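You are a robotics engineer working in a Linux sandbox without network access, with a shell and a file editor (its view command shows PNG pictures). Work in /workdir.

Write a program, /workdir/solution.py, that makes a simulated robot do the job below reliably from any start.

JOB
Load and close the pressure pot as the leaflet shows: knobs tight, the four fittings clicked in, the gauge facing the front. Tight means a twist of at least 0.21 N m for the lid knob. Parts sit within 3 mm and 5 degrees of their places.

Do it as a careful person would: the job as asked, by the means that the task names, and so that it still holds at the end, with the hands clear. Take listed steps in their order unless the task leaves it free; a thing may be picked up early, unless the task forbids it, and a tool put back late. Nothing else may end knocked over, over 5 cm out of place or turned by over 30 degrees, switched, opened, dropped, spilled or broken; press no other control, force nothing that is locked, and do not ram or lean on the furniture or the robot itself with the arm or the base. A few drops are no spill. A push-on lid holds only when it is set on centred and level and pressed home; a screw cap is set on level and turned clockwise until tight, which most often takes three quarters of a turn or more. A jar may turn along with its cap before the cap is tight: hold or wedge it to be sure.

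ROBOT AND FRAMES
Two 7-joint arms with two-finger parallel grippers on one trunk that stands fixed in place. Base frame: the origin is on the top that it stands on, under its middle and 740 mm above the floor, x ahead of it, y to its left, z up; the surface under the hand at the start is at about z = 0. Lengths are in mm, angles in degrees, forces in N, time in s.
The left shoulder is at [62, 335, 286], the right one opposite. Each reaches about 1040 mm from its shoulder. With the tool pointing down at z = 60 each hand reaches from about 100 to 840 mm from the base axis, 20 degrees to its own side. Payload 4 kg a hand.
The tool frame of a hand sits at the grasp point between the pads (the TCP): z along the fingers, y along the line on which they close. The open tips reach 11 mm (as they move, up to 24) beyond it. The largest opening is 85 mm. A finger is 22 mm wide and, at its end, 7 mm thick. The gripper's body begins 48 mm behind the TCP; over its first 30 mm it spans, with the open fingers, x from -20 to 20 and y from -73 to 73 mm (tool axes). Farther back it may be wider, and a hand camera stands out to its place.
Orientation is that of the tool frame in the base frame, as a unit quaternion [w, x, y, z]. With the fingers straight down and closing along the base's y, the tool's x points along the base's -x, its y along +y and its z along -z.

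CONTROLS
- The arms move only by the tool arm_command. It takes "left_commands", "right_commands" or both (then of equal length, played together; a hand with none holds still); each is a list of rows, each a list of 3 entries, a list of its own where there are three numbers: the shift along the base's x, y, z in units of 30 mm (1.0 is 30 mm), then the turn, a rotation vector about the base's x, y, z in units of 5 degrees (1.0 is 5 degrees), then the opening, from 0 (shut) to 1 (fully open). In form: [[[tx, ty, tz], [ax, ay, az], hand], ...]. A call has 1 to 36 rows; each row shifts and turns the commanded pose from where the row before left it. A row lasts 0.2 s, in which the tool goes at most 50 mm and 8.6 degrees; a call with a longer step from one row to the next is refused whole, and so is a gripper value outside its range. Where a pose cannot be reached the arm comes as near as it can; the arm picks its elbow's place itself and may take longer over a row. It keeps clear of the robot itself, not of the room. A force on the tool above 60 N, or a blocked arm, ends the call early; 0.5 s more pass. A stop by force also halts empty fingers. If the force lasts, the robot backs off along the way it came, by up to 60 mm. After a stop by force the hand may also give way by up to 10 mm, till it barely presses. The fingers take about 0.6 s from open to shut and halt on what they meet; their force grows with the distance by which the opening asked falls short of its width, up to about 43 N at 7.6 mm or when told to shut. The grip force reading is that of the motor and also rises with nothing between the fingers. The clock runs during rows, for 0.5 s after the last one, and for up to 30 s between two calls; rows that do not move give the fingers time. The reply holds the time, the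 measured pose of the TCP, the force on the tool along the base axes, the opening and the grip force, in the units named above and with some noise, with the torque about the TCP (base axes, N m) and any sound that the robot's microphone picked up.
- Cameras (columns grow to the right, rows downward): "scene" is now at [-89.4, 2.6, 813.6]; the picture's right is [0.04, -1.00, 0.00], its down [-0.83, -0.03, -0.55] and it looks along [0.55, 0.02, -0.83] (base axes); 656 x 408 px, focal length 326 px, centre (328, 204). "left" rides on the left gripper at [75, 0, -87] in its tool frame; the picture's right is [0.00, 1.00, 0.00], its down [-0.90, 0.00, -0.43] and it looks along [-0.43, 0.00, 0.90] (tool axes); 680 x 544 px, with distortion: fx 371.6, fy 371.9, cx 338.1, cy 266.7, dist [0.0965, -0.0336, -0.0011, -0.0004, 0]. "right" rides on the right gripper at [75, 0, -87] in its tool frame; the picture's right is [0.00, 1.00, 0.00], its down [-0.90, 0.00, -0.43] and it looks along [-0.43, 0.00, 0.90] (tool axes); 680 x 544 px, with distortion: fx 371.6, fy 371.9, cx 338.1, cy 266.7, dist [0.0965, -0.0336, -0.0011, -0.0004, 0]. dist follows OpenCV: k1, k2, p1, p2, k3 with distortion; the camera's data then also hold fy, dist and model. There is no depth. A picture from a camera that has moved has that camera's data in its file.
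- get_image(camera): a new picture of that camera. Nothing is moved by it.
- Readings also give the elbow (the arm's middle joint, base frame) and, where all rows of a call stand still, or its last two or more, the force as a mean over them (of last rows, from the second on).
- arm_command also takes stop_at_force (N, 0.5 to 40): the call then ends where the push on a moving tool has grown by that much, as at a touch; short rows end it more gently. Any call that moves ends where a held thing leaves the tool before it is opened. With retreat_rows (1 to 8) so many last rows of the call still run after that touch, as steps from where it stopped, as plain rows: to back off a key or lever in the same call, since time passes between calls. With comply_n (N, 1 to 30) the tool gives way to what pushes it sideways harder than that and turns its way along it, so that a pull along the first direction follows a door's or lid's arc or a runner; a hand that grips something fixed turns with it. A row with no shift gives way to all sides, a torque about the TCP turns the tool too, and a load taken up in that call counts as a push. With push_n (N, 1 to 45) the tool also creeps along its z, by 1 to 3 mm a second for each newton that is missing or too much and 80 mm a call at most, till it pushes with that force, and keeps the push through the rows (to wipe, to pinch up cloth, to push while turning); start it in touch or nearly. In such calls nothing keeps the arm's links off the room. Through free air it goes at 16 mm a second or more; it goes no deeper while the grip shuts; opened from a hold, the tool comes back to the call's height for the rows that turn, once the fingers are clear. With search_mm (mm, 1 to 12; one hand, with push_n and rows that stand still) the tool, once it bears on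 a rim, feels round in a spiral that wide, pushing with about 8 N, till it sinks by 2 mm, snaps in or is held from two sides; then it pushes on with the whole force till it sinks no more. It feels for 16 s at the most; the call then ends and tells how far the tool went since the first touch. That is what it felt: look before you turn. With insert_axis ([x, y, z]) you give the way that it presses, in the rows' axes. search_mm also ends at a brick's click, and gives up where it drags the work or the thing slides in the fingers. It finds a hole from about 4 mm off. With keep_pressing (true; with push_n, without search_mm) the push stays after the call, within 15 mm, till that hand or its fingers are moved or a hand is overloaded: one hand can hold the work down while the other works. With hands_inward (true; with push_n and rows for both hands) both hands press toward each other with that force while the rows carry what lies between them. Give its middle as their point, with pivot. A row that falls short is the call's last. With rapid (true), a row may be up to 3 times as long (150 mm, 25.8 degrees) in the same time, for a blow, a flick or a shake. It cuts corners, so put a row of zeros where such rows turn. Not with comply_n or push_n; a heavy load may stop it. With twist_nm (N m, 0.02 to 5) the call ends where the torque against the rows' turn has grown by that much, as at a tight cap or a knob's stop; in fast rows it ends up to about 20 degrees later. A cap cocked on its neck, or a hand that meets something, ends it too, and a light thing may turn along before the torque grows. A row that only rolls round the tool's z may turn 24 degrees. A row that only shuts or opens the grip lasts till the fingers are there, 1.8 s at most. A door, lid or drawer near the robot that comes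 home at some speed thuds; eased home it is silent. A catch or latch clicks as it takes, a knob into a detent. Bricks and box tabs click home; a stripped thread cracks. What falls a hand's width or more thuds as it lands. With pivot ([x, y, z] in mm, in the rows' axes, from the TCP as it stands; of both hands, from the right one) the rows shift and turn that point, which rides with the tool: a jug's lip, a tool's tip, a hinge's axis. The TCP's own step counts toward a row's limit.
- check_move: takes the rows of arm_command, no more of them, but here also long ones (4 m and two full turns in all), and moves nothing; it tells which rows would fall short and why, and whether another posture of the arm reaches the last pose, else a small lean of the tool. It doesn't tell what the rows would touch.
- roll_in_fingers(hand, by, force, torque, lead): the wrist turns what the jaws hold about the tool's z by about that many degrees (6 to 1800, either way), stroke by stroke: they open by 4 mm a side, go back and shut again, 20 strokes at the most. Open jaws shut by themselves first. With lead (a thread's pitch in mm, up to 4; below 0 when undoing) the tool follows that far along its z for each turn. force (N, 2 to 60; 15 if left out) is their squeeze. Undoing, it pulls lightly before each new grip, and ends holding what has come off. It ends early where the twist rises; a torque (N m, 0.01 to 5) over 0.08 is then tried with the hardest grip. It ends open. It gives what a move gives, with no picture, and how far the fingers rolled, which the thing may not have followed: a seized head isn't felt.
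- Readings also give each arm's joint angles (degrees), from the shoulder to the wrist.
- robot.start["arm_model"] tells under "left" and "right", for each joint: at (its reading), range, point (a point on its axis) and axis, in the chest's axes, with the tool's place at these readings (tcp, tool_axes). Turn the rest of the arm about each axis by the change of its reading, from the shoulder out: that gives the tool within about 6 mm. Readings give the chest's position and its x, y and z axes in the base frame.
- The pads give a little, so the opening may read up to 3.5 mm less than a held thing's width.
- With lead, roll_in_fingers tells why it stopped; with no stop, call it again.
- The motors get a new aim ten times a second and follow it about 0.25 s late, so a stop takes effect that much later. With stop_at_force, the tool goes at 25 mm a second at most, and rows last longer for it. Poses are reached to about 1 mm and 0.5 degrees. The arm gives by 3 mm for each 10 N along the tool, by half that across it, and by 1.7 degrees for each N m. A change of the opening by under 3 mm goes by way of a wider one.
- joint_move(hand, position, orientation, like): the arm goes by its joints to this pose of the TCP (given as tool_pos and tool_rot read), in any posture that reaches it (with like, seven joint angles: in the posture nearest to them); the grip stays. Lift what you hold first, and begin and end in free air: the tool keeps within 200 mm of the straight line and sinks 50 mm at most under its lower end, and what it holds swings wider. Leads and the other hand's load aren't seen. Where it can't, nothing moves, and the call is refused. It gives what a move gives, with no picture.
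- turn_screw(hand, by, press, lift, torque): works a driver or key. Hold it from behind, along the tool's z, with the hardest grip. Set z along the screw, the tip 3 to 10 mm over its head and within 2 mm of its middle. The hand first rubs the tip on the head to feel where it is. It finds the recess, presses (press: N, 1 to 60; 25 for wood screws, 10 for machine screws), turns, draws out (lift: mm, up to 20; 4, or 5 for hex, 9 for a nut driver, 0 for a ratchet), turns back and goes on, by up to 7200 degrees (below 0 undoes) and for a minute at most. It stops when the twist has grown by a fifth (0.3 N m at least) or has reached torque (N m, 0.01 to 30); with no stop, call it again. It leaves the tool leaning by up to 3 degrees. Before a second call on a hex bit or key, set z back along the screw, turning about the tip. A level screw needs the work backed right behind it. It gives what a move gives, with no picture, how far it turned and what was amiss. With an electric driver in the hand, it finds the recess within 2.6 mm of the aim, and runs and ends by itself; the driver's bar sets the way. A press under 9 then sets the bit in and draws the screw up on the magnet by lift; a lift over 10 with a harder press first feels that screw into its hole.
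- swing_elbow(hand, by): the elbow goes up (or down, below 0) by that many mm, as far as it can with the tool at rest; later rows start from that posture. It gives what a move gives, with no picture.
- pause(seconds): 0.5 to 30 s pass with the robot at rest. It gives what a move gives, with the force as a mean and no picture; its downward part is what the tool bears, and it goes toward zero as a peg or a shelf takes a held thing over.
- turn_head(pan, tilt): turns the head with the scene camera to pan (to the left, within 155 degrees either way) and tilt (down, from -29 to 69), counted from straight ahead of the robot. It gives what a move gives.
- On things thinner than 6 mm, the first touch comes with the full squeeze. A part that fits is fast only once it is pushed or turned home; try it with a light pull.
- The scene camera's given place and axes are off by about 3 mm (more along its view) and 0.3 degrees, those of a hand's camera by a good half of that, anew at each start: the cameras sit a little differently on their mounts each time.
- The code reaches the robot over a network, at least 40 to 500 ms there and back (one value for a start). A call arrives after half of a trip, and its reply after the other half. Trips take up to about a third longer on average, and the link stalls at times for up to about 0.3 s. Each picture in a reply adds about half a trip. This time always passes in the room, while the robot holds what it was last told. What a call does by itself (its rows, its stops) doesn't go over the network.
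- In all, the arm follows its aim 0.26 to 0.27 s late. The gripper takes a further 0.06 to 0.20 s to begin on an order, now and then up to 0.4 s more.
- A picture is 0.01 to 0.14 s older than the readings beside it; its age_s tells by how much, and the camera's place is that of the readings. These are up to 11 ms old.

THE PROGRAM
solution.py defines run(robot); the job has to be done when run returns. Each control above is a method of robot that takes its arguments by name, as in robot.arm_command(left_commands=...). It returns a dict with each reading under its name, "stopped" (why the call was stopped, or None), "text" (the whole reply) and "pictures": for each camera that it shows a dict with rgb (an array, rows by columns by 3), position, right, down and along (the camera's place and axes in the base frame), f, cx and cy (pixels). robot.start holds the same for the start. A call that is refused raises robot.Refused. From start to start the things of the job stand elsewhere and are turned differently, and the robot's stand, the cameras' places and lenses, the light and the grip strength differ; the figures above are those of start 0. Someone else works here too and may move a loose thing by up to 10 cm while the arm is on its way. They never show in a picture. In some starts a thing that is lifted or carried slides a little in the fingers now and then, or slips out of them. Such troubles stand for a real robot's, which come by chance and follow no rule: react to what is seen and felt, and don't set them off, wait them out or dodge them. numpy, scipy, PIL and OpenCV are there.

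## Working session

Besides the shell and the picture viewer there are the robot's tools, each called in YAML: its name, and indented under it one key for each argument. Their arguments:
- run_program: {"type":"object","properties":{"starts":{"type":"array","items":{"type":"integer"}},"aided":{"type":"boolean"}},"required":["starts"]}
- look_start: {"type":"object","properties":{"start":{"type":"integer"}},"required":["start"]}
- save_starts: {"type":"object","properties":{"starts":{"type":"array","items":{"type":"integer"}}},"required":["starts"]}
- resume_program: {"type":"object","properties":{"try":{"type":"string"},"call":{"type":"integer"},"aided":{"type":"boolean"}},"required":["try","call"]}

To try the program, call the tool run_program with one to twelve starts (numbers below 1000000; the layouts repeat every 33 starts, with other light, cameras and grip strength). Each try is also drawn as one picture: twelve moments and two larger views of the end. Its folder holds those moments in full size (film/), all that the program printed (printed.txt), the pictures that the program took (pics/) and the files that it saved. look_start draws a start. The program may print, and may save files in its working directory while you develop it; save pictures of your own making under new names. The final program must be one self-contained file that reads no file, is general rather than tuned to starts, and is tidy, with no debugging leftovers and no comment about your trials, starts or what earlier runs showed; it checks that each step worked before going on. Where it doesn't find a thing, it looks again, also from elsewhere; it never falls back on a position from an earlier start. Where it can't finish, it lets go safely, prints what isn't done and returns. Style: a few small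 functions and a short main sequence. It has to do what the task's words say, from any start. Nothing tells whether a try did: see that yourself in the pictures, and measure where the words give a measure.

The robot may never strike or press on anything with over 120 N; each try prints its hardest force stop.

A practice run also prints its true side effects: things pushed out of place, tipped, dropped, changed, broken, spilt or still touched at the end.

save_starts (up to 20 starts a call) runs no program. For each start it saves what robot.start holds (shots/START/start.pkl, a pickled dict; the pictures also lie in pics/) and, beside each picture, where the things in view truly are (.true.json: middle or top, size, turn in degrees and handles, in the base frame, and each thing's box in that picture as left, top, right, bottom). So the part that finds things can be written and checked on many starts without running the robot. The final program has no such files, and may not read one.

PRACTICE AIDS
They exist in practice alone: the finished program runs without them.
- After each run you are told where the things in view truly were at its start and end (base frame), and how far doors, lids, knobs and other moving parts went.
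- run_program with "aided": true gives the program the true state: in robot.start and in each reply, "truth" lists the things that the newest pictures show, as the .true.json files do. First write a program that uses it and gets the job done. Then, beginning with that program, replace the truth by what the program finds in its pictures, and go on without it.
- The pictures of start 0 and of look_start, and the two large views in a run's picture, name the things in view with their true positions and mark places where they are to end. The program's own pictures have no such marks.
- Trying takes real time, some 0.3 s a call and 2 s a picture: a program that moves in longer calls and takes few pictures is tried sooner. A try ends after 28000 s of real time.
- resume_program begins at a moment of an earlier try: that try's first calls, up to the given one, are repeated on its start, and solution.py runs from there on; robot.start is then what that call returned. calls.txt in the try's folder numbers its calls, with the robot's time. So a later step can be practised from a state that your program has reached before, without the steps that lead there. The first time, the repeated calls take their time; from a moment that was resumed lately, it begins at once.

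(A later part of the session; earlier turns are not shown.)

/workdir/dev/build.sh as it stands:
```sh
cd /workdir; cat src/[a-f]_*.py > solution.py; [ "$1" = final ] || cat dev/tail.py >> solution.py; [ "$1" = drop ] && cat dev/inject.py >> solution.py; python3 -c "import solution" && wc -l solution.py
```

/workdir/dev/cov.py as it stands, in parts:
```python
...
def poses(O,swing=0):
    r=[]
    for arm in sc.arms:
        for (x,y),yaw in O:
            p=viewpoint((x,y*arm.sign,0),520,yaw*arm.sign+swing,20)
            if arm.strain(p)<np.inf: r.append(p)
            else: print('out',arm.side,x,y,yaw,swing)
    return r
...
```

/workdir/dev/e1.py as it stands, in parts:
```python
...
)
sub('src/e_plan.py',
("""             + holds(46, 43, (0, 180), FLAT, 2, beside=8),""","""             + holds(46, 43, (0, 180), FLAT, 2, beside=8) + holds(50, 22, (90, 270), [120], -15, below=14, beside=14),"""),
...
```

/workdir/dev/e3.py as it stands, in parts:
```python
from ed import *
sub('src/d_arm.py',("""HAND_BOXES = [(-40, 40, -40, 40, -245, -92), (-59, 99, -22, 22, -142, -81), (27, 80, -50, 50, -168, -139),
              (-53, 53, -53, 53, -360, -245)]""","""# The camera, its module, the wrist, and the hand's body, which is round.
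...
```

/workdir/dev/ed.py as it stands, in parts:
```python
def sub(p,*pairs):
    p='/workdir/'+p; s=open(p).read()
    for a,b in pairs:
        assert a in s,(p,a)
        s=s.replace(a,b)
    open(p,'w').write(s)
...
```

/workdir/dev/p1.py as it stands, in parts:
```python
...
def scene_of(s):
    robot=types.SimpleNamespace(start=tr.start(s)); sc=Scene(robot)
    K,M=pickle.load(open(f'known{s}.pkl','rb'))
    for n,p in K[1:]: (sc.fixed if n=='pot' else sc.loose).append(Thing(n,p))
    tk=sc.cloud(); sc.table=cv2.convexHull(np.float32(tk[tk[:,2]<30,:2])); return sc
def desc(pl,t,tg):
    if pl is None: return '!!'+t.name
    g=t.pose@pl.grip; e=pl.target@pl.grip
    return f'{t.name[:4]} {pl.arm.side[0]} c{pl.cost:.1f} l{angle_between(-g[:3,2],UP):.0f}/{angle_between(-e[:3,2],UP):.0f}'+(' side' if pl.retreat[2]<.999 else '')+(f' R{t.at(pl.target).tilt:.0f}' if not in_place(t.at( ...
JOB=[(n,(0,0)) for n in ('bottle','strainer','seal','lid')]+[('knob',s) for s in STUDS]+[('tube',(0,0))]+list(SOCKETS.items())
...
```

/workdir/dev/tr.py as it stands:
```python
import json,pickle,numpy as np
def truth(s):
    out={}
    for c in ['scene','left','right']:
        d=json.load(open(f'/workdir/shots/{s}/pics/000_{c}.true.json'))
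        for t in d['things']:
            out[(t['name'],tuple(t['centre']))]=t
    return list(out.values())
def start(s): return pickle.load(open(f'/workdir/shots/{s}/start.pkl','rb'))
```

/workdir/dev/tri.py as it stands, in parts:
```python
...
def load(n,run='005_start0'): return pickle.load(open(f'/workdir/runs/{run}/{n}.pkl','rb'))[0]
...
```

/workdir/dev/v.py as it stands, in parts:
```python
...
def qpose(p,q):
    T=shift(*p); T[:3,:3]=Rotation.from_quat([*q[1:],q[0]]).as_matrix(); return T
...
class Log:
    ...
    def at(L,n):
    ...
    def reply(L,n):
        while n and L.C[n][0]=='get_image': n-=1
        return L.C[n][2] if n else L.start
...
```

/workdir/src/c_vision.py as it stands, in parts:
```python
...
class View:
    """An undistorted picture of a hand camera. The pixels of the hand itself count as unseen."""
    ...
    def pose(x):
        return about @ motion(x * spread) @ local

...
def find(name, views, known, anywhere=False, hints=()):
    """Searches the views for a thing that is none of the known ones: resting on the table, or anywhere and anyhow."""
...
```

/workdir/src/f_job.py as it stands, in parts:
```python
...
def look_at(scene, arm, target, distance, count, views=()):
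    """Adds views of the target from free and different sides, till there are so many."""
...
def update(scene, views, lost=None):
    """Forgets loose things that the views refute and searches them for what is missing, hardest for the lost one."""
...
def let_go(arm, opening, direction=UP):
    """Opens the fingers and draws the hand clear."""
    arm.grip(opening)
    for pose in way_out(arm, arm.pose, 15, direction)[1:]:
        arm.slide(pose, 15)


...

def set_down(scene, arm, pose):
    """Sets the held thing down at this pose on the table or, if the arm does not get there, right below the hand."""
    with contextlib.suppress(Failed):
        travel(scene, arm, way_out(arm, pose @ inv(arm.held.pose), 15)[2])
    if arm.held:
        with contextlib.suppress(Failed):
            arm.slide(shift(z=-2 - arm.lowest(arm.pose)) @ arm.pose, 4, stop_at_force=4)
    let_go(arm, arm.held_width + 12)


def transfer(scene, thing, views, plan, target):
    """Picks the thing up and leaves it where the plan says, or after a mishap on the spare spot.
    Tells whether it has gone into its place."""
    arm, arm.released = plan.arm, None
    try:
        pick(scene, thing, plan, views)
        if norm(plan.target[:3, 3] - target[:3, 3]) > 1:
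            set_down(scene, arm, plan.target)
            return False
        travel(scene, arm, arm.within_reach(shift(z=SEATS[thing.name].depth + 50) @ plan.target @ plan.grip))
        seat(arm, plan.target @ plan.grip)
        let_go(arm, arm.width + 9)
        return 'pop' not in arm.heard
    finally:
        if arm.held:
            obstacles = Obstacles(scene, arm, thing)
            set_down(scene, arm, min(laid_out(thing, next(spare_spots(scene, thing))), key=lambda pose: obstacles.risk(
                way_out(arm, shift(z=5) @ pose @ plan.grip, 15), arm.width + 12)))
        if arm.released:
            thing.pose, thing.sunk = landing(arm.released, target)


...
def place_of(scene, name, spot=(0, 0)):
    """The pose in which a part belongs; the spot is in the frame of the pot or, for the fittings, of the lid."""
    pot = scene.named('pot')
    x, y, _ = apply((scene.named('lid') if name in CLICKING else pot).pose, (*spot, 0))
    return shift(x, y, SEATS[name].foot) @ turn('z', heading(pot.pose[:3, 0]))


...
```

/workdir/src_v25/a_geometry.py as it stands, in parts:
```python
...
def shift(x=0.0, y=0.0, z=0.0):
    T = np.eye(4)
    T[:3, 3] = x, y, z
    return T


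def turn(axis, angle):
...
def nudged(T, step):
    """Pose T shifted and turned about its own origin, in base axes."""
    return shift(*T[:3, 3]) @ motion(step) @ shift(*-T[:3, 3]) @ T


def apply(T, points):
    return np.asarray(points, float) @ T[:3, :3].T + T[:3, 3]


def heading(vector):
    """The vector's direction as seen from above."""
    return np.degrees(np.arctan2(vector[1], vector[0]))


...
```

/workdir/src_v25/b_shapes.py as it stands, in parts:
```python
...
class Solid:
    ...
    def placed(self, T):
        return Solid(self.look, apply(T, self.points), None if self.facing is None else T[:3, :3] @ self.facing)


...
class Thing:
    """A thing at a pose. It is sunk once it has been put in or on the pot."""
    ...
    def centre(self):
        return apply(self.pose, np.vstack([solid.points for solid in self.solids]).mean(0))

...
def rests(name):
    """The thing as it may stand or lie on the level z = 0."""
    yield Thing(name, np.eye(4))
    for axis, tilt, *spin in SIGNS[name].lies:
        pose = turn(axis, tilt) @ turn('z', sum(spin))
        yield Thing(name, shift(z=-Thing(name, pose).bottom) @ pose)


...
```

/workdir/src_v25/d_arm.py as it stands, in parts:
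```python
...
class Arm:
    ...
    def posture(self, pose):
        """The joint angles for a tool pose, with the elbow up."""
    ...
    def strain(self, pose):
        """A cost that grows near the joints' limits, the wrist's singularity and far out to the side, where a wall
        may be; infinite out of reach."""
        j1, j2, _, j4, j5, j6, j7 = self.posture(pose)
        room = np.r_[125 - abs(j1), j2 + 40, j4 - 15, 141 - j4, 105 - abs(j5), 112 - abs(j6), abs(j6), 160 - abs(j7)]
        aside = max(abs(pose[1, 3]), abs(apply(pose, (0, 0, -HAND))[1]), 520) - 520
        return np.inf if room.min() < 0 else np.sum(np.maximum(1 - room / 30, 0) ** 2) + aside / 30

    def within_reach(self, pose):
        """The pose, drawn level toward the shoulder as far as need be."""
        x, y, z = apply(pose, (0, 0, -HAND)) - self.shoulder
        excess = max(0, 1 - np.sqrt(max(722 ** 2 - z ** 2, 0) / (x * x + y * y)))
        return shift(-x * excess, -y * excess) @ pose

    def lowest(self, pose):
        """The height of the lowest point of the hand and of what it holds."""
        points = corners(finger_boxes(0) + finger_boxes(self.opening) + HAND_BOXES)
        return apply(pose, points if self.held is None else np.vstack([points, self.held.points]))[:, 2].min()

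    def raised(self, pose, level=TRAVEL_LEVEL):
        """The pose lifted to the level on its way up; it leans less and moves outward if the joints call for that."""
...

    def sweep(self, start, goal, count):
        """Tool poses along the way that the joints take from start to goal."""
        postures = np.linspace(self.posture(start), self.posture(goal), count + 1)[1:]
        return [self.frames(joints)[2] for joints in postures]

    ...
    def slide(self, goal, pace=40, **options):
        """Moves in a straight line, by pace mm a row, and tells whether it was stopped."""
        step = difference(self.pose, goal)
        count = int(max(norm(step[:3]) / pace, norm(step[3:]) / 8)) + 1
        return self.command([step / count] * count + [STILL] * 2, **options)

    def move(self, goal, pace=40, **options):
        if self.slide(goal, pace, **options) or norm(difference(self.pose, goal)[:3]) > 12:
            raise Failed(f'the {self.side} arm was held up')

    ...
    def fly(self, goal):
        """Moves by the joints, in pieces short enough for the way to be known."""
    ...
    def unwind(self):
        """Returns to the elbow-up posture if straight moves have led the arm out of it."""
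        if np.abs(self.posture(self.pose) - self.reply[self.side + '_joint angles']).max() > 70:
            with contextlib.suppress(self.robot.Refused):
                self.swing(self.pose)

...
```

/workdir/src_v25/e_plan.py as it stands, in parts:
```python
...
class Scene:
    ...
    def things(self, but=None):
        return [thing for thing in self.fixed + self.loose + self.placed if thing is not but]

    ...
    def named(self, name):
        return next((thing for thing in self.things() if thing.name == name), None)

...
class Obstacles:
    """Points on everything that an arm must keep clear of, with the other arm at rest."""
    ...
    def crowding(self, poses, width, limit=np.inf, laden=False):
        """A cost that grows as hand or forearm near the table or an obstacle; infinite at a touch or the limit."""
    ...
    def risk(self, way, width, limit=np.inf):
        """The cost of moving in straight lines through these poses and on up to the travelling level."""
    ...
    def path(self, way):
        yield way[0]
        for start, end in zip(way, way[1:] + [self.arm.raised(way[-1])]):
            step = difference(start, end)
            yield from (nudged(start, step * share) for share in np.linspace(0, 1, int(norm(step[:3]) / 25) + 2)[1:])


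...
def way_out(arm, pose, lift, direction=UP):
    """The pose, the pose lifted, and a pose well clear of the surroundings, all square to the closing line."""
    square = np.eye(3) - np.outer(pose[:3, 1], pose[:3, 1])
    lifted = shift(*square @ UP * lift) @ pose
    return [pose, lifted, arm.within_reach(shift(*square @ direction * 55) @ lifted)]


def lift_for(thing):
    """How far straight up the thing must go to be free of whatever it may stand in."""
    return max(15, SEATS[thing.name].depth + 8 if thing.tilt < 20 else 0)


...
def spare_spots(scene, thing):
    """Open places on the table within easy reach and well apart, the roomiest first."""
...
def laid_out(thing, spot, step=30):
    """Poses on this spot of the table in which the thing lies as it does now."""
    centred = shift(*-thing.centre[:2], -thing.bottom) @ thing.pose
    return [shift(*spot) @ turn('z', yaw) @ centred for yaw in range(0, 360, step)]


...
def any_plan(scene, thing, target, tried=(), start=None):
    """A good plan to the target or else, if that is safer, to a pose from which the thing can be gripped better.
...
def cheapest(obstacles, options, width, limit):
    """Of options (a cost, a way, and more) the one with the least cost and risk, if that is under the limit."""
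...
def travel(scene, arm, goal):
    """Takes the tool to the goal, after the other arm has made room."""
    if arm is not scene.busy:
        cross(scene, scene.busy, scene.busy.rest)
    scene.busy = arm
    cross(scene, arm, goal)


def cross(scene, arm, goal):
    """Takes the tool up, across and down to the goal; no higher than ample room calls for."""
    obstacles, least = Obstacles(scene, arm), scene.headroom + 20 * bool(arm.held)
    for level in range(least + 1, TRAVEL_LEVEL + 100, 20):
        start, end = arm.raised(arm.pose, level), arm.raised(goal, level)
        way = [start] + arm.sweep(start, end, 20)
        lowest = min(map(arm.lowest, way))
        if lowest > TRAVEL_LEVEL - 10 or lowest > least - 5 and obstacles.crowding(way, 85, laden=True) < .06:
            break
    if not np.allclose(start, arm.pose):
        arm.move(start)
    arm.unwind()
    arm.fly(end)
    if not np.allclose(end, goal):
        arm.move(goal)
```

```bash
cd /workdir; cat > solution.py <<'E'
def run(robot):
    print(robot.start['text'])
E
cat dev/v.py; cat dev/why.py; ls dev
```

```text
import sys,time,os,types
for f in ('a_geometry','b_shapes','c_vision','d_arm','e_plan','f_job'): exec(compile(open(f'/workdir/src/{f}.py').read(),f'/workdir/src/{f}.py','exec'))
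np.set_printoptions(suppress=True,linewidth=200)
import lg,pickle; from mont import mont
cv2.setNumThreads(1)
NAMES={'sealant bottle':'bottle','neck strainer':'strainer','lid seal':'seal','pot lid':'lid','lid knob':'knob','dip tube':'tube','pressure gauge':'gauge','safety valve':'valve','air regulator':'regulator','strainer rack':'block','fittings rack':'rack','tube stand':'stand','leaflet':'leaflet'}
MID={'bottle':(0,0,56.5),'strainer':(0,0,47.5),'seal':(0,0,3.5),'lid':(-13,0,19),'knob':(0,0,11.5),'tube':(0,0,78),'gauge':(0,0,33.7),'valve':(0,0,24),'regulator':(0,0,26),'block':(0,0,43),'rack':(0,0,12.5),'stand':(0,0,70),'leaflet':(98,0,133),'rest':(0,0,6)}
SYM={'lid':360,'knob':60,'gauge':360,'block':90,'rack':180,'leaflet':360,'rest':180}
PAL=np.array([(0,0,0),(0,0,255),(0,255,0),(255,0,160),(255,0,0),(255,128,0),(255,255,0),(170,130,0),(110,60,20),(40,40,40),(255,255,255),(140,150,160),(150,135,110),(215,200,160)],np.uint8)
def qpose(p,q):
    T=shift(*p); T[:3,:3]=Rotation.from_quat([*q[1:],q[0]]).as_matrix(); return T
def err(t,truth):
    c=[x for x in truth if NAMES.get(x['name'])==t.name]
    if not c: return f'{t.name}@{t.pose[:3,3].round(1)} y{heading(t.pose[:3,0]):.1f}'
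    m=apply(t.pose,MID[t.name]); x=min(c,key=lambda x:norm(m-x['centre'])); d=m-x['centre']
    S=SYM.get(t.name); dy=(heading(-t.pose[:3,1])+(90 if t.name=='rack' else 0)-x['yaw']+S/2)%S-S/2 if S else 0
    return f'{"!!" if norm(d)>5 or abs(dy)>10 or abs(t.tilt-x["tilt"])>6 else ""}{t.name} {d[0]:.1f},{d[1]:.1f},{d[2]:.1f}'+(f' y{dy:.0f}' if S else '')+(f' t{t.tilt:.0f}/{x["tilt"]}' if max(t.tilt,x['tilt'])>1 else '')
def draw(things,v,crop=None,size=300,classes=False):
    im=(PAL[v.open] if classes else v.rgb).copy(); lo=np.zeros(2); z=1
    if crop is not None:
        uv=np.vstack([u for _,u in v.layers(crop)]); c=(uv.min(0)+uv.max(0))/2; r=np.ptp(uv,axis=0).max()/2+12; lo=c-r; z=size/(2*r)
        im=cv2.warpAffine(im,np.array([[z,0,-lo[0]*z],[0,z,-lo[1]*z]]),(size,size),flags=cv2.INTER_NEAREST if classes else cv2.INTER_CUBIC)
    for t in things:
        P=outline(t,v)[0]
        if len(P):
            for u in (v.project(apply(t.pose,P))-lo)*z: cv2.circle(im,tuple(np.round(u*8).astype(int)),5,(255,0,255),-1,cv2.LINE_AA,3)
    return im
def crops(t,V,known,n=7,size=200):
    for v in V: v.discount([k for k in known if k is not t])
    W=sorted(V,key=lambda v:-agreement(t,[v])[1])[:n]
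    return [draw([t],v,t,size) for v in W],[draw([],v,t,size,True) for v in W]

class Log:
    def __init__(L,run,s):
        L.start,L.C,L.S=lg.read(run,s); L.start['pictures']={c:{'rgb':cv2.imread(f'/workdir/runs/{int(run):03d}_start{s}/pics/000_{c}.png')[...,::-1]} for c in ('left','right')}; L.robot=types.SimpleNamespace(start=L.start,Refused=KeyError); L.scene=Scene(L.robot)
    def at(L,n):
        "scene as last saved before call n, arms as at call n"
        k=max([k for k in L.S if k<=n],default=None); sc=L.scene=Scene(L.robot)
        if k:
            d=L.S[k]
            for part in ('fixed','loose','placed'): setattr(sc,part,[Thing(*t) for t in d[part]])
            for a,(m,o) in zip(sc.arms,d['arms']): a.mount,a.opening=m,o
            sc.busy=sc.arms[d['busy']]; sc.wood=d['wood']; sc.rests=L.S[min(L.S)]['wood']; sc.table=d.get('table'); tk=sc.cloud(); sc.table=cv2.convexHull(np.float32(tk[tk[:,2]<30,:2])) if sc.table is None else sc.table
        for a in sc.arms: a.reply=L.reply(n)
        return sc
    def reply(L,n):
        while n and L.C[n][0]=='get_image': n-=1
        return L.C[n][2] if n else L.start
    def view(L,n):
        side,p=lg.pic(L.C[n]); a=L.scene.arms[side=='right']; old=a.reply; a.reply=L.reply(n); v=View(p,a); a.reply=old; v.n=n; return v
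    def views(L,a,b): return [L.view(n) for n in range(a,min(b+1,len(L.C))) if L.C[n][0]=='get_image']
    def truth(L,a,b=None):
        T={}
        for n in range(a,min((b or a)+1,len(L.C))):
            for t in lg.truth(L.C[n]): T[(t['name'],*np.round(np.array(t['centre'])/8))]=t
        return list(T.values())
from p1 import *
def why(sc,thing,ways=None,top=14):
    rows=[]; names=[t.name for t in sc.things(thing)]+['wood','other','table']
    for arm in sc.arms:
        ob=Obstacles(sc,arm,thing)
        for cost,w,grips in ways or HOLDS[thing.name]:
            for gr in grips:
                G=thing.pose@gr
                if G[2,2]>-.4 : continue
                for rn,r in (('up',UP),('side',-G[:3,2])):
                    way=way_out(arm,G,lift_for(thing),r); st=max(arm.strain(p) for p in way)
                    hand=np.float32(finger_boxes(w+11)+HAND_BOXES); worst=(99,'',0)
                    for i,pose in enumerate(ob.path(way)):
                        for frame,boxes in ((pose,hand),(arm.frames(arm.posture(pose))[1],np.float32([(-50,50,-50,50,0,FOREARM)]))):
                            local=(np.float32(inv(frame)[:3])@ob.points)[:,None]; low,high=boxes.T[::2,:,None],boxes.T[1::2,:,None]
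                            d=np.maximum(low-local,local-high).max(0); b,k=np.unravel_index(d.argmin(),d.shape)
                            if d[b,k]<worst[0]: worst=(float(d[b,k]),names[ob.owners[k]],i,b)
                        z=apply(pose,corners(hand))[:,2].min()
                        if z<worst[0]: worst=(z,'table',i,0)
                    rows.append((worst[0],arm.side[0],round(w),round(angle_between(-G[:3,2],UP)),round(heading(-G[:3,2])),rn,worst[1:],round(st,1),arm.posture(way[0]).round().astype(int)))
    rows.sort(key=lambda r:-r[0])
    for r in rows[:top]: print(round(r[0],1),*r[1:])
if __name__=='__main__':
    L=Log('019',7); sc=L.at(720); g=[t for t in sc.loose if t.name=='gauge'][0]; why(sc,g,top=24)
all.sh
an.sh
build.sh
cam.py
col.pkl
col.py
col2.py
col3.py
cov.py
cov2.py
cr.py
data.py
e1.py
e2.py
e3.py
e30.py
e31.py
e32.py
e33.py
e34.py
e35.py
e36.py
e37.py
e38.py
e4.py
ed.py
fake.py
filt.py
final_v25.py
fitcal.py
fitparts.py
fitpot.py
fp.py
g30.pkl
gfit.py
ih.py
inject.py
inside.py
known11.pkl
known14.pkl
known18.pkl
known20.pkl
known21.pkl
known29.pkl
known3.pkl
known30.pkl
known4.pkl
known5.pkl
known7.pkl
known8.pkl
lf.py
lg.py
lib0.py
lib1.py
lib2.py
lib3.py
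lost.py
m0.png
m1.png
m2.png
mont.py
mv.py
o1.txt
o2.txt
ov.py
ov2.py
p1.py
p2.py
p2.txt
p2b.txt
p2c.txt
p2d.txt
p3.py
p4.py
r1.py
r8_0.pkl
r8_1.pkl
rf.py
rooms.py
s1.py
side.py
sl.py
sl2.py
t1.py
t2.py
t20.py
t23.py
t3.py
t30.py
t31.py
t4.py
t42.py
t44.py
t45.py
t46.py
t47.py
t48.py
t49.py
t5.py
t50.py
t51.py
t52.py
t53.py
t54.py
t6.py
t7.py
t8.py
t9.py
tail.py
th.py
tr.py
tri.py
v.png
v.py
v2.png
why.py
```

resume_program:
  try: "026_start92"
  call: 94

```text
start 92: the program ran to its end; ended at 258 s after 0 calls; force stops 0; side effects: pot bottle is still touched; picture: runs/028_start92/film.png
truly, at the start (base frame, mm): sealant bottle middle [452.0, 196.0, 57.0], turned -113.0 degrees; neck strainer middle [549.0, 170.0, 48.0], turned -8.0 degrees; lid seal middle [249.0, 261.0, 16.0], turned -119.0 degrees; pot lid middle [274.0, -173.0, 31.0], turned -132.0 degrees; lid knob middle [334.0, 7.0, 12.0], turned -74.0 degrees; lid knob middle [232.0, 51.0, 12.0], turned 79.0 degrees; lid knob middle [243.0, -20.0, 12.0], turned -78.0 degrees; dip tube middle [467.0, 404.0, 90.0], turned -115.0 degrees; pressure gauge middle [299.0, -28.0, 11.0], turned -22.0 degrees; safety valve middle [520.0, 68.0, 24.0], turned 11.0 degrees; air regulator middle [566.0, -210.0, 26.0], turned 93.0 degrees; fittings rack middle [481.0, -174.0, 13.0], turned -108.0 degrees; lid rest middle [326.0, -188.0, 6.0], turned -111.0 degrees; leaflet middle [699.0, -150.0, 133.0], turned -90.0 degrees; seal rest middle [249.0, 261.0, 6.0], turned -119.0 degrees; strainer rack middle [340.0, 405.0, 43.0], turned -90.0 degrees
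truly, at the end (base frame, mm): sealant bottle middle [280.0, 430.0, 351.0], turned 87.0 degrees; neck strainer middle [549.0, 170.0, 48.0], turned -8.0 degrees; lid seal middle [241.0, 263.0, 16.0], turned -118.0 degrees; pot lid middle [274.0, -173.0, 31.0], turned -132.0 degrees; lid knob middle [334.0, 7.0, 12.0], turned -74.0 degrees; lid knob middle [232.0, 51.0, 12.0], turned 79.0 degrees; lid knob middle [243.0, -20.0, 12.0], turned -78.0 degrees; dip tube middle [467.0, 404.0, 90.0], turned -115.0 degrees; pressure gauge middle [299.0, -28.0, 11.0], turned -22.0 degrees; air regulator middle [566.0, -210.0, 26.0], turned 93.0 degrees; strainer rack middle [340.0, 405.0, 43.0], turned -90.0 degrees; tube stand middle [467.0, 404.0, 70.0], turned -115.0 degrees; seal rest middle [246.0, 262.0, 6.0], turned -119.0 degrees
time: 257.5
left_tool_pos: [300.1, 479.8, 429.7]
left_tool_rot: [-0.002, 0.708, -0.706, -0.001]
left_wrist_force: [0.1, -0.5, -0.7]
left_mean force: [-0.2, 0.01, -0.19]
left_torque: [0.04, -0.01, 0.02]
left_grip_width: 51.1
left_grip_force: 0.1
left_joint angles: [-25.2, -4.4, 6.2, 88.2, 0.5, 95.9, 121.3]
left_elbow: [30.6, 322.1, 705.5]
right_tool_pos: [284.9, 422.0, 357.3]
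right_tool_rot: [-0.017, 0.231, 0.926, 0.298]
right_wrist_force: [-0.8, -0.3, -2.9]
right_mean force: [-0.41, 1.04, -2.8]
right_torque: [-0.01, 0.03, 0.0]
right_grip_width: 56.0
right_grip_force: 21.6
right_joint angles: [67.3, 45.6, -12.8, 39.8, 6.7, 60.7, 77.0]
right_elbow: [179.8, -56.2, 578.4]
right joints allow a turn about the tool's z of: [270.0, -110.0]
chest position: [0.1, 0.0, 285.9]
chest axes: [[1.0, 0.0, 0.0], [0.0, 1.0, 0.0], [0.0, 0.0, 1.0]]
head pan, tilt: [7.9, 60.2]
```

```bash
cd /workdir; cp dev/final_v25.py solution.py; grep -n "class View" -A48 src/c_vision.py; sed -n 128,142p src/f_job.py; cat dev/p1.py dev/all.sh; cat dev/p3.py | head -60; cat dev/fake.py | head -60
```

```text
45:class View:
46-    """An undistorted picture of a hand camera. The pixels of the hand itself count as unseen."""
47-
48-    def __init__(self, picture, arm):
49-        self.arm, self.tool = arm, arm.pose
50-        self.K = np.array([[picture['f'], 0, picture['cx']], [0, picture['fy'], picture['cy']], [0, 0, 1]])
51-        self.adjust()
52-        size = picture['rgb'].shape[1::-1]
53-        maps = cv2.initUndistortRectifyMap(self.K, np.array(picture['dist']), None, self.K, size, cv2.CV_32FC1)
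54-        self.rgb = cv2.remap(picture['rgb'], *maps, cv2.INTER_CUBIC)
55-        self.classes = cv2.remap(colour_classes(picture['rgb'], arm.beige), *maps, cv2.INTER_NEAREST)
56-        hand = np.zeros_like(self.classes)
57-        for box in finger_boxes(arm.width) + [(-32, 32, -38, 38, -92, -48)]:
58-            fill(hand, self.project(apply(self.tool, corners(box))), 1)
59-        dark = np.isin(self.classes, [COLOURS.index(c) for c in ('black', 'grey', 'shade')])
60-        self.classes[cv2.dilate(np.uint8(dark) & cv2.dilate(hand, np.ones((11, 11))), None) > 0] = 0
61-        self.open = self.classes
62-
63-    def adjust(self):
64-        """Places the camera by the latest estimate of its mount."""
65-        self.pose = self.tool @ self.arm.mount
66-        self.matrix = self.K @ inv(self.pose)[:3]
67-
68-    def project(self, points):
69-        p = points @ self.matrix[:, :3].T + self.matrix[:, 3]
70-        return p[..., :2] / np.maximum(p[..., 2:], 4)
71-
72-    def layers(self, thing):
73-        """The thing's solids with their pixels, the hindmost first."""
74-        eye = apply(inv(thing.pose), self.pose[:3, 3])
75-        shown = [s for s in thing.solids if s.facing is None or (eye - s.points[0]) @ s.facing > 0]
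76-        shown.sort(key=lambda s: -abs(s.points[:, 2].mean() - eye[2]))
77-        return [(s, self.project(apply(thing.pose, s.points))) for s in shown]
78-
79-    def shows(self, point, margin=0):
80-        u, v = self.project(point)
81-        return -margin < u < self.rgb.shape[1] + margin and -margin < v < self.rgb.shape[0] + margin
82-
83-    def discount(self, things):
84-        """Sets self.open to the colour classes without the pixels that these known things explain."""
85-        self.open = self.classes.copy()
86-        for solid, uv in (layer for thing in things for layer in self.layers(thing)):
87-            low, high = np.clip([uv.min(0) - 2, uv.max(0) + 3], 0, self.rgb.shape[1::-1]).astype(int)
88-            part = self.open[low[1]:high[1], low[0]:high[0]]
89-            if part.size:
90-                mask = np.zeros_like(part)
91-                fill(mask, uv - low, 1)
92-                part[(cv2.dilate(mask, None) > 0) & (solid.match[part] >= 0)] = 0
93-
            break
        guess = min(guesses, key=lambda thing: norm(thing.pose[:3, 3] - target[:3, 3]))
        plan = Plan(0, scene.busy) if guess.sunk else best_plan(scene, guess, target)
        arm = plan.arm if plan else min(scene.arms, key=lambda arm: norm(arm.shoulder - guess.centre))
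        thing, views = examine(scene, arm, guess)
        if thing in scene.loose and norm(thing.centre - guess.centre) < 60:
            return thing, views
    raise Failed(f'the {name} is not to be seen')


def in_place(thing, target):
    """Whether all visible points of the thing are near enough to where they belong."""
    offset = inv(target) @ thing.pose
    if thing.name not in KEYED:
        offset = offset @ turn('z', -heading(offset[:2, 0]))
from v import *
import tr
def scene_of(s):
    robot=types.SimpleNamespace(start=tr.start(s)); sc=Scene(robot)
    K,M=pickle.load(open(f'known{s}.pkl','rb'))
    for n,p in K[1:]: (sc.fixed if n=='pot' else sc.loose).append(Thing(n,p))
    tk=sc.cloud(); sc.table=cv2.convexHull(np.float32(tk[tk[:,2]<30,:2])); return sc
def desc(pl,t,tg):
    if pl is None: return '!!'+t.name
    g=t.pose@pl.grip; e=pl.target@pl.grip
    return f'{t.name[:4]} {pl.arm.side[0]} c{pl.cost:.1f} l{angle_between(-g[:3,2],UP):.0f}/{angle_between(-e[:3,2],UP):.0f}'+(' side' if pl.retreat[2]<.999 else '')+(f' R{t.at(pl.target).tilt:.0f}' if not in_place(t.at(pl.target),tg) else '')
JOB=[(n,(0,0)) for n in ('bottle','strainer','seal','lid')]+[('knob',s) for s in STUDS]+[('tube',(0,0))]+list(SOCKETS.items())
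if __name__=='__main__':
  for s in map(int,sys.argv[1:]):
    sc=scene_of(s); pot=sc.named('pot').pose; out=[]; t0=time.time()
    for n,xy in JOB:
        t=[x for x in sc.loose if x.name==n][0]
        if t.tilt>12 and n not in KEYED: t.pose=shift(*t.pose[:3,3])@turn('z',heading(t.pose[:3,2]))@turn('y',t.tilt)
        tg=pot@shift(*xy,SEATS[n][0]); pl=any_plan(sc,t,tg,[])
        if pl is None or pl.cost>4: out.append(desc(pl,t,tg))
        sc.loose.remove(t); sc.placed.append(Thing(n,tg,True))
    print(s,' | '.join(out),f'{time.time()-t0:.0f}s',flush=True)
export OMP_NUM_THREADS=1 OPENBLAS_NUM_THREADS=1; (python3 $1 3 4 5 7 8 11 > o1.txt 2>&1 &  python3 $1 14 18 20 21 29 30 > o2.txt 2>&1; wait); cat o1.txt o2.txt
# lying bottle stress test
from p1 import *
from scipy.spatial import cKDTree
for s in map(int,sys.argv[1:]):
    rng=np.random.default_rng(s); sc=scene_of(s); pot=sc.named('pot').pose; out=[]; n='bottle'
    t=sc.named(n); tg=pot@shift(0,0,8); R=list(rests(n)); p0=t.pose[:2,3].copy()
    tree=cKDTree(np.vstack([apply(x.pose,SURFACES[x.name]) for x in sc.things(t)]))
    for k in range(6):
        while True:
            t.pose=shift(*(p0+rng.normal(0,130,2)))@turn('z',rng.uniform(0,360))@R[1].pose
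            P=apply(t.pose,SURFACES[n])
            if tree.query(P)[0].min()>3 and np.abs(apply(inv(pot),P)[:,:2]).max(1).min()>76 and t.centre[0]>100: break
        t0=time.time(); pl=any_plan(sc,t,tg,[]); d=tree.query(P)[0].min()
        out.append(desc(pl,t,tg)[4:]+(f' w{pl.width:.0f}' if pl else f'{t.centre.round()}')+f' d{d:.0f} {time.time()-t0:.0f}s')
    print(s,' | '.join(out),flush=True)
# kinematic stand-in: checks the code paths of travel/look_at without the simulator
from v import *
import tr
from p1 import scene_of
sc=scene_of(3)
for arm in sc.arms:
    for sw in (0,30,-30):
        print(arm.side,sw,[round(float(arm.strain(viewpoint((x,y*arm.sign,0),520,yaw*arm.sign+sw,20))),1) for (x,y),yaw in OVERVIEW])
    print(arm.strain(arm.rest),arm.posture(arm.rest).round())
LOG,th=load(8); K,M=pickle.load(open('known8.pkl','rb')); known=[Thing(*k) for k in K]; A=[mkview(l,m) for l,m in zip(LOG,M)]
V=[v for v,l in zip(A,LOG) if l['tag'] in('survey','pot')]; W=[v for v,l in zip(A,LOG) if 'gauge' in l['tag']]
ims=[]
for X in (V,W):
    for v in X: v.discount(known)
    cells,share=votes(X,'wood',12); ims.append(cv2.resize(np.dstack([np.uint8(share*255)]*2+[np.uint8(share>.6)*255]),None,fx=1.2,fy=1.2))
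mont(ims+[cv2.resize(W[0].rgb,None,fx=.65,fy=.65)],3); print([ (t['name'],t['centre'],t['size'],t['yaw']) for t in th if 'rest' in t['name']])
```

```bash
cd /workdir/dev; cat > r92.py <<'E'
from p1 import *
import json
def load92():
    L=Log('027',92); sc=L.at(60); V=[]
    for f in ('087','092','094','099'):
        p=json.load(open(f'../runs/026_start92/pics/{f}_left.json')); p['rgb']=cv2.imread(f'../runs/026_start92/pics/{f}_left.png')[...,::-1].copy()
        C=shift(*p['position']); C[:3,:3]=np.array([p['right'],p['down'],p['along']]).T; T=C@inv(MOUNT)
        a=sc.arms[0]; a.reply=dict(a.reply); a.reply.update(left_tool_pos=T[:3,3],left_tool_rot=np.roll(Rotation.from_matrix(T[:3,:3]).as_quat(),1),left_grip_width=51)
        V.append(View(p,a))
    b=sc.named('bottle'); sc.loose.remove(b); t=find('bottle',V,sc.things(),True); sc.loose.append(t); sc.busy=sc.arms[0]
    return sc,t
if __name__=='__main__':
    sc,t=load92(); print(t.centre,t.tilt); tg=place_of(sc,'bottle'); pl=any_plan(sc,t,tg); print(desc(pl,t,tg),pl.target[:3,3])
    arm=pl.arm; arm.held=Thing('bottle',inv(pl.grip)); arm.opening=0
    c=way_out(arm,t.pose@pl.grip,15,pl.retreat)[2]; g=way_out(arm,pl.target@pl.grip,15)[2]; ob=Obstacles(sc,arm)
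    print(c[:3,3],g[:3,3])
    for level in range(211,390,20):
        s,e=arm.raised(c,level),arm.raised(g,level); way=[s]+arm.sweep(s,e,20)
        print(level,s[:3,3].round(),min(map(arm.lowest,way)),ob.crowding(way,85,laden=True))
    s,e=arm.raised(c,291),arm.raised(g,291)
    for p in [s]+arm.sweep(s,e,12): print(p[:3,3].round(),arm.posture(p).round(),ob.crowding([p],85,laden=True))
E
OMP_NUM_THREADS=1 python3 r92.py
```

```text
[380.1 345.2  28. ] 89.99902423584271
bott r c11.9 l25/70 R0 [460. 260.   0.]
[395.3 316.1 103.3] [451.1 254.8 123.8]
211 [393. 310. 249.] 157.103852378672 inf
231 [393. 309. 269.] 181.137134803299 inf
251 [393. 309. 289.] 204.9423276515422 inf
271 [392. 308. 309.] 229.27448653304276 inf
291 [392. 307. 329.] 254.5053932133485 inf
311 [389. 297. 349.] 277.1342545061909 inf
331 [385. 286. 369.] 299.76250188832694 inf
351 [381. 275. 389.] 322.4691273458302 inf
371 [377. 262. 409.] 371.0 0.011058927
[392. 307. 329.] [72. 54. -0. 22. 21. 91. 84.] 0.3084514
[362. 353. 314.] [72. 52. -0. 28. 13. 80. 82.] inf
[328. 394. 308.] [72. 50. -0. 34.  5. 69. 79.] inf
[297. 429. 311.] [72. 48. -0. 41. -3. 58. 77.] inf
[274. 457. 322.] [ 72.  46.  -0.  47. -11.  47.  74.] inf
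[262. 477. 338.] [ 72.  44.  -0.  54. -19.  36.  71.] inf
[263. 487. 355.] [ 72.  42.  -0.  60. -27.  25.  69.] inf
[279. 486. 370.] [ 72.  41.  -0.  66. -35.  14.  66.] inf
[307. 472. 379.] [ 72.  39.  -0.  73. -43.   3.  64.] inf
[343. 443. 380.] [ 72.  37.  -0.  79. -51.  -8.  61.] inf
[383. 398. 374.] [ 72.  35.  -0.  85. -59. -19.  58.] inf
[421. 334. 361.] [ 72.  33.  -0.  92. -67. -30.  56.] 0.06066838
[451. 255. 345.] [ 72.  31.  -0.  98. -75. -41.  53.] 0.0
```

```bash
cd /workdir/dev; nproc; cat p2.py; cat > p5.py <<'E'
# flights: how often does the flown way touch the other arm?  kinematic stand-in for the robot
from p1 import *
import v as M
from scipy.spatial import cKDTree
class Fake:
    Refused=KeyError
    def __init__(s,sc): s.sc=sc; s.bad=[]; s.n=0; s.moves=0
    def put(s,arm,T):
        r=dict(arm.reply); r.update({arm.side+'_tool_pos':T[:3,3].copy(),arm.side+'_tool_rot':np.roll(Rotation.from_matrix(T[:3,:3]).as_quat(),1),arm.side+'_joint angles':arm.posture(T),'text':'','stopped':None}); return r
    def joint_move(s,hand,position,orientation,like):
        arm=s.sc.arms[hand=='right']; T=qpose(position,orientation); s.moves+=1
        way=arm.sweep(arm.pose,T,12)
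        if s.ob[hand].crowding(way,40,laden=True)==np.inf: s.bad.append((s.tag,'hit',hand[0],arm.pose[:3,3].round(),T[:3,3].round(),'ends',[s.ob[hand].crowding([p],40,laden=True)==np.inf for p in (arm.pose,T)]))
        if arm.strain(T)==np.inf: s.bad.append((s.tag,'reach',hand[0],arm.posture(T).round()))
        if min(map(arm.lowest,way))<170: s.bad.append((s.tag,'low',min(map(arm.lowest,way))))
        return s.put(arm,T)
    def arm_command(s,left_commands=None,right_commands=None,**k):
        arm=s.sc.arms[left_commands is None]; T=arm.pose
        for a,b,c in left_commands or right_commands: T=nudged(T,np.r_[np.array(a)*30,np.array(b)*5])
        return s.put(arm,T)
def rig(sc):
    F=Fake(sc); empty=types.SimpleNamespace(other=sc.other,things=lambda but=None:sc.fixed[:1],wood=np.zeros((0,3)))
    F.ob={a.side:Obstacles(empty,a) for a in sc.arms}
    for a in sc.arms: a.robot=F; a.reply=F.put(a,a.rest); a.look=lambda a=a:types.SimpleNamespace(pose=a.pose@MOUNT)
    return F
def legs(sc,F,t,pl,tg):
    arm=pl.arm; F.tag=t.name+' look'; look_at(sc,arm,t.centre,300,3)
    F.tag=t.name+' go'; travel(sc,arm,way_out(arm,t.pose@pl.grip,15,pl.retreat)[2])
    arm.held=Thing(t.name,inv(pl.grip)); arm.move(way_out(arm,t.pose@pl.grip,lift_for(t),pl.retreat)[2])
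    F.tag=t.name+' carry'; travel(sc,arm,way_out(arm,pl.target@pl.grip,15)[2] if norm(pl.target[:3,3]-tg[:3,3])>1 else arm.within_reach(shift(z=SEATS[t.name].depth+50)@pl.target@pl.grip))
    arm.held=None; F.tag=t.name+' check'; look_at(sc,arm,t.at(pl.target).centre,280,2); F.n+=1
if __name__=='__main__':
  for s in map(int,sys.argv[1:]):
    rng=np.random.default_rng(s); sc=scene_of(s); pot=sc.named('pot').pose; F=rig(sc)
    for n,xy in JOB:
        t=[x for x in sc.loose if x.name==n][0]; tg=pot@shift(*xy,SEATS[n][0]); R=list(rests(n)); p0=t.pose[:2,3].copy()
        if t.tilt>12 and n not in KEYED: t.pose=shift(*t.pose[:3,3])@turn('z',heading(t.pose[:3,2]))@turn('y',t.tilt)
        tree=cKDTree(np.vstack([apply(x.pose,SURFACES[x.name]) for x in sc.things(t)]))
        for k in range(3 if n not in('knob','seal','lid') else 1):
            while k:
                t.pose=shift(*(p0+rng.normal(0,110,2)))@turn('z',rng.uniform(0,360))@R[1].pose
                P=apply(t.pose,SURFACES[n])
                if tree.query(P)[0].min()>3 and np.abs(apply(inv(pot),P)[:,:2]).max(1).min()>76 and t.centre[0]>100: break
            pl=any_plan(sc,t,tg,[]); b=len(F.bad)
            if pl: legs(sc,F,t,pl,tg)
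            for x in F.bad[b:]: print('  ',s,k,*x)
        sc.loose.remove(t); sc.placed.append(Thing(n,tg,True))
    print(s,F.n,'transfers',F.moves,'joint moves',len(F.bad),'bad',flush=True)
E
time timeout 570 bash all.sh p5.py
```

```text
2
# planner stress test: one part dropped at a random place
from p1 import *
from scipy.spatial import cKDTree
for s in map(int,sys.argv[1:]):
    rng=np.random.default_rng(s); sc=scene_of(s); pot=sc.named('pot').pose; out=[]
    for n,xy in JOB:
        t=[x for x in sc.loose if x.name==n][0]; tg=pot@shift(*xy,SEATS[n][0]); R=list(rests(n))
        if len(R)>1 and n!='bottle':
            tree=cKDTree(np.vstack([apply(x.pose,SURFACES[x.name]) for x in sc.things(t)]))
            for k in range(2):
                while True:
                    r=R[rng.integers(1,len(R))]; t.pose=shift(*(pot[:2,3]+rng.normal(0,110,2)))@turn('z',rng.uniform(0,360))@r.pose
                    P=apply(t.pose,SURFACES[n])
                    if tree.query(P)[0].min()>3 and np.abs(apply(inv(pot),P)[:,:2]).max(1).min()>76: break
                t0=time.time(); pl=any_plan(sc,t,tg,[]); d=tree.query(P)[0].min()
                out.append(desc(pl,t,tg)+f' t{t.tilt:.0f} d{d:.0f} p{norm(t.centre[:2]-pot[:2,3]):.0f} {time.time()-t0:.0f}s')
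        sc.loose.remove(t); sc.placed.append(Thing(n,tg,True))
    print(s,' | '.join(out),flush=True)
3 23 transfers 192 joint moves 0 bad
4 23 transfers 183 joint moves 0 bad
   5 2 valve look hit r [165.  81. 317.] [139. -15. 317.] ends [np.False_, np.False_]
5 23 transfers 192 joint moves 1 bad
   7 2 bottle look hit r [ 199. -258.  317.] [  41. -167.  317.] ends [np.False_, np.False_]
   7 2 bottle go hit r [  41. -167.  337.] [ 112. -163.  349.] ends [np.False_, np.False_]
7 23 transfers 178 joint moves 2 bad
8 23 transfers 185 joint moves 0 bad
   11 1 strainer go reach l [ 38.  16.   0. 114. -32.  63. 176.]
11 22 transfers 174 joint moves 1 bad
   14 2 bottle look reach l [-22.  18.   0. 105.   6.  34. 167.]
   14 2 strainer go hit l [ 73. 178. 317.] [131. 172. 319.] ends [np.False_, np.False_]
14 23 transfers 186 joint moves 2 bad
   18 1 strainer go hit r [297. 216. 317.] [318. 166. 319.] ends [np.False_, np.False_]
18 20 transfers 159 joint moves 1 bad
   20 1 regulator go hit r [ 101. -159.  317.] [ 170. -130.  317.] ends [np.False_, np.False_]
20 23 transfers 183 joint moves 1 bad
   21 1 strainer go hit r [271. 337. 357.] [212. 404. 359.] ends [np.False_, np.False_]
21 21 transfers 178 joint moves 1 bad
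   29 0 strainer look hit r [142. 172. 316.] [110.  76. 317.] ends [np.False_, np.False_]
   29 0 strainer go hit r [110.  76. 317.] [166. 172. 315.] ends [np.False_, np.False_]
   29 0 seal look hit l [151. -74. 317.] [125.  21. 317.] ends [np.False_, np.False_]
29 23 transfers 179 joint moves 3 bad
   30 1 tube look hit r [130. 220. 317.] [223. 261. 317.] ends [np.False_, np.False_]
30 21 transfers 166 joint moves 1 bad
real	6m2.087s
user	10m54.971s
sys	0m9.148s
```

```bash
cd /workdir; python3 - <<'E'
import sys; sys.path.insert(0,'dev')
from ed import sub
sub('src/d_arm.py',('''    def sweep(self, start, goal, count):
''','''    def swung_out(self, pose, limit):
        """The pose turned round the shoulder till the arm points inward by no more than the limit."""
        angle = max(0, self.posture(pose)[0] - limit) * self.sign
        return shift(*self.shoulder) @ turn('z', angle) @ shift(*-self.shoulder) @ pose

    def sweep(self, start, goal, count):
'''))
sub('src/e_plan.py',('''    arm.unwind()
    arm.fly(end)
    if not np.allclose(end, goal):
        arm.move(goal)
''','''    arm.unwind()
    for pose in detour(obstacles, start, end) + [end]:
        arm.fly(pose)
    if not np.allclose(end, goal):
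        arm.move(goal)


def detour(obstacles, *ends):
    """The stops, if any are needed, that keep the hand from swinging into the robot on its way between two poses."""
    for limit in range(125, 30, -15):
        stops = [obstacles.arm.swung_out(end, limit) for end in ends]
        if obstacles.crowding(obstacles.arm.sweep(*stops, 20), 85, laden=True) < .5:
            break
    return [stop for stop, end in zip(stops, ends) if not np.allclose(stop, end)]
'''))
sub('src/f_job.py',('''def set_down(scene, arm, pose):
    """Sets the held thing down at this pose on the table or, if the arm does not get there, right below the hand."""
    with contextlib.suppress(Failed):
        travel(scene, arm, way_out(arm, pose @ inv(arm.held.pose), 15)[2])
    if arm.held:
        with contextlib.suppress(Failed):
            arm.slide(shift(z=-2 - arm.lowest(arm.pose)) @ arm.pose, 4, stop_at_force=4)
    let_go(arm, arm.held_width + 12)
''','''def set_down(arm):
    """Sets the held thing down right below the hand."""
    with contextlib.suppress(Failed):
        arm.slide(shift(z=-2 - arm.lowest(arm.pose)) @ arm.pose, 4, stop_at_force=4)
    let_go(arm, arm.held_width + 12)


def put_aside(scene, arm, thing):
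    """Lays the held thing, as it lay before, on the first spare spot that the arm gets to."""
    obstacles, grip = Obstacles(scene, arm, thing), inv(arm.held.pose)
    for spot in itertools.islice(spare_spots(scene, thing), 3):
        ways = [way_out(arm, shift(z=5) @ pose @ grip, 15) for pose in laid_out(thing, spot)]
        if arm.held and (safest := cheapest(obstacles, [(0, way) for way in ways], arm.width + 12, np.inf)[1]):
            with contextlib.suppress(Failed):
                travel(scene, arm, safest[1][2])
                break
    if arm.held:
        set_down(arm)
'''),('''            set_down(scene, arm, plan.target)
''','''            travel(scene, arm, way_out(arm, plan.target @ plan.grip, 15)[2])
            set_down(arm)
'''),('''            obstacles = Obstacles(scene, arm, thing)
            set_down(scene, arm, min(laid_out(thing, next(spare_spots(scene, thing))), key=lambda pose: obstacles.risk(
                way_out(arm, shift(z=5) @ pose @ plan.grip, 15), arm.width + 12)))
''','''            put_aside(scene, arm, thing)
'''))
E
cd dev; cat > r92b.py <<'E'
from p5 import *
from r92 import load92
sc,t=load92(); tg=place_of(sc,'bottle'); pl=any_plan(sc,t,tg); F=rig(sc); j=F.joint_move
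def jm(**k): print(F.tag,k['hand'],np.round(k['position']),np.round(k['like'])); return j(**k)
F.joint_move=jm; legs(sc,F,t,pl,tg); print(F.bad)
arm=pl.arm; arm.held=Thing('bottle',inv(pl.grip)); F.tag='aside'; put_aside(sc,arm,t); print(arm.released.centre, arm.released.tilt)
E
OMP_NUM_THREADS=1 python3 r92b.py; time timeout 520 bash all.sh p5.py
```

```text
bottle look left [300. 480. 430.] [-32.  -4.   0.  88.   0.  96. 122.]
bottle look right [ 492. -334.  388.] [  4.  12.  -0.  78.   6.  85. 124.]
bottle look right [539. -18. 317.] [ 39.  29.  -0.  68.  12.  73. 127.]
bottle look right [319. 310. 221.] [ 75.  45.  -0.  59.  17.  61. 129.]
bottle look right [436. 249. 257.] [ 42.  49.  -0.  50. -35.  75. -95.]
bottle look right [415. 285. 221.] [  51.   55.   -0.   38.  -21.   79. -109.]
bottle go right [460. 261. 338.] [65. 53. -0. 22. 21. 92. 85.]
bottle go right [391. 302. 338.] [72. 53. -0. 22. 21. 92. 85.]
bottle carry right [589. 124. 369.] [50. 50. -0. 22. 22. 95. 86.]
bottle carry right [540. 355. 416.] [ 50.  39.  -0.  58. -31.  27.  74.]
bottle carry right [645.  61. 385.] [ 50.  28.  -0.  95. -83. -40.  63.]
bottle carry right [451. 255. 385.] [ 72.  28.  -0.  95. -83. -40.  63.]
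bottle check right [376. 212. 257.] [ 70.  29.  -0.  89.  35.  40. 117.]
bottle check right [508. 176. 257.] [ 33.  52.  -0.  45. -35.  83. -89.]
[]
aside right [453. 215. 309.] [65. 53. -0. 27. 25. 96. 61.]
[445.8 249.8  26. ] 89.99902423584271
3 23 transfers 192 joint moves 0 bad
4 23 transfers 183 joint moves 0 bad
5 23 transfers 199 joint moves 0 bad
   7 2 bottle look hit r [ 107. -173.  317.] [  41. -167.  317.] ends [np.False_, np.False_]
   7 2 bottle go hit r [  41. -167.  337.] [ 107. -173.  337.] ends [np.False_, np.False_]
7 23 transfers 180 joint moves 2 bad
8 23 transfers 186 joint moves 0 bad
   11 1 strainer go reach l [ 38.  16.   0. 114. -32.  63. 176.]
11 22 transfers 174 joint moves 1 bad
   14 2 bottle look reach l [-22.  18.   0. 105.   6.  34. 167.]
   14 0 strainer carry hit r [160. 299. 401.] [234. 282. 401.] ends [True, np.False_]
14 23 transfers 190 joint moves 2 bad
18 20 transfers 162 joint moves 0 bad
20 23 transfers 187 joint moves 0 bad
   21 1 strainer go hit r [423. 326. 359.] [212. 404. 359.] ends [np.False_, np.False_]
21 21 transfers 180 joint moves 1 bad
29 23 transfers 185 joint moves 0 bad
30 21 transfers 173 joint moves 0 bad
real	5m26.206s
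user	9m50.310s
sys	0m8.053s
```

```bash
cd /workdir; cat dev/inject.py; cat dev/an.sh; grep -h "slipped" runs/0{18,19,20,24}_*/trace.txt | head -40
```

```text
# ======== practice harness: lets go of parts on purpose to exercise the recovery
class _I: left=None; rng=None; todo=set(); k=0; share=None
_call=Arm.call
def _drop(self):
    _I.left=_I.share=None; _say('INJECT drop',self.held.name,self.pose[:3,3].round())
    self.robot.arm_command(**{self.side+'_commands':[[[0,0,0],[0,0,0],min(1,(self.width+14)/85)]]*4})
    _call(self,self.robot.arm_command,**{self.side+'_commands':[[[0,0,0],[0,0,0],0]]})
def _icall(self,control,**a):
    r=_call(self,control,**a)
    if self.held and _I.left is not None:
        _I.left-=1
        if _I.left<0: _drop(self)
    return r
Arm.call=_icall
_fly=Arm.fly
def _ifly(self,goal):
    if self.held and _I.share is not None:
        _fly(self,self.sweep(self.pose,goal,20)[_I.share]); _drop(self)
    _fly(self,goal)
Arm.fly=_ifly
_inst=install
def install(sc,n,*a):
    if _I.rng is None:
        _I.rng=np.random.default_rng(int(abs(sc.named('pot').pose[0,3])*1e4)); _I.todo=set(_I.rng.choice(11,NDROP,replace=False))
    if _I.k in _I.todo:
        if _I.rng.random()<.45: _I.share=int(_I.rng.integers(6,20))
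        else: _I.left=int(_I.rng.integers(0,4))
    _I.k+=1
    try: _inst(sc,n,*a)
    finally: _I.left=_I.share=None
_seat=seat
def seat(*a):
    _I.left=_I.share=None; return _seat(*a)
NDROP=3
r=$1; shift; for d in /workdir/runs/${r}_start*; do echo "--- ${d##*start}"; grep -E "FAILED in (pick|seat|locate|take|tight|inst)|NOT|EXAMINE.*None|NO PLAN|SET DOWN|BAD|INJECT|crack|slid|t[1-9][0-9]*\] overview|Trace|end;" $d/trace.txt | cut -c1-150 | uniq -f2 | head -${N:-12}; done
[681 t1756] FAILED in pick : the gauge slipped out of the fingers
[681 t1756] FAILED in transfer : the gauge slipped out of the fingers
[180 t503] FAILED in pick : the lid slipped out of the fingers
[180 t503] FAILED in transfer : the lid slipped out of the fingers
[73 t226] FAILED in transfer : the bottle slipped out of the fingers
[548 t1378] FAILED in transfer : the tube slipped out of the fingers
[141 t376] FAILED in transfer : the seal slipped out of the fingers
[103 t278] FAILED in pick : the strainer slipped out of the fingers
[103 t278] FAILED in transfer : the strainer slipped out of the fingers
[876 t2147] FAILED in transfer : the gauge slipped out of the fingers
[486 t1293] FAILED in transfer : the tube slipped out of the fingers
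[579 t1540] FAILED in transfer : the valve slipped out of the fingers
```

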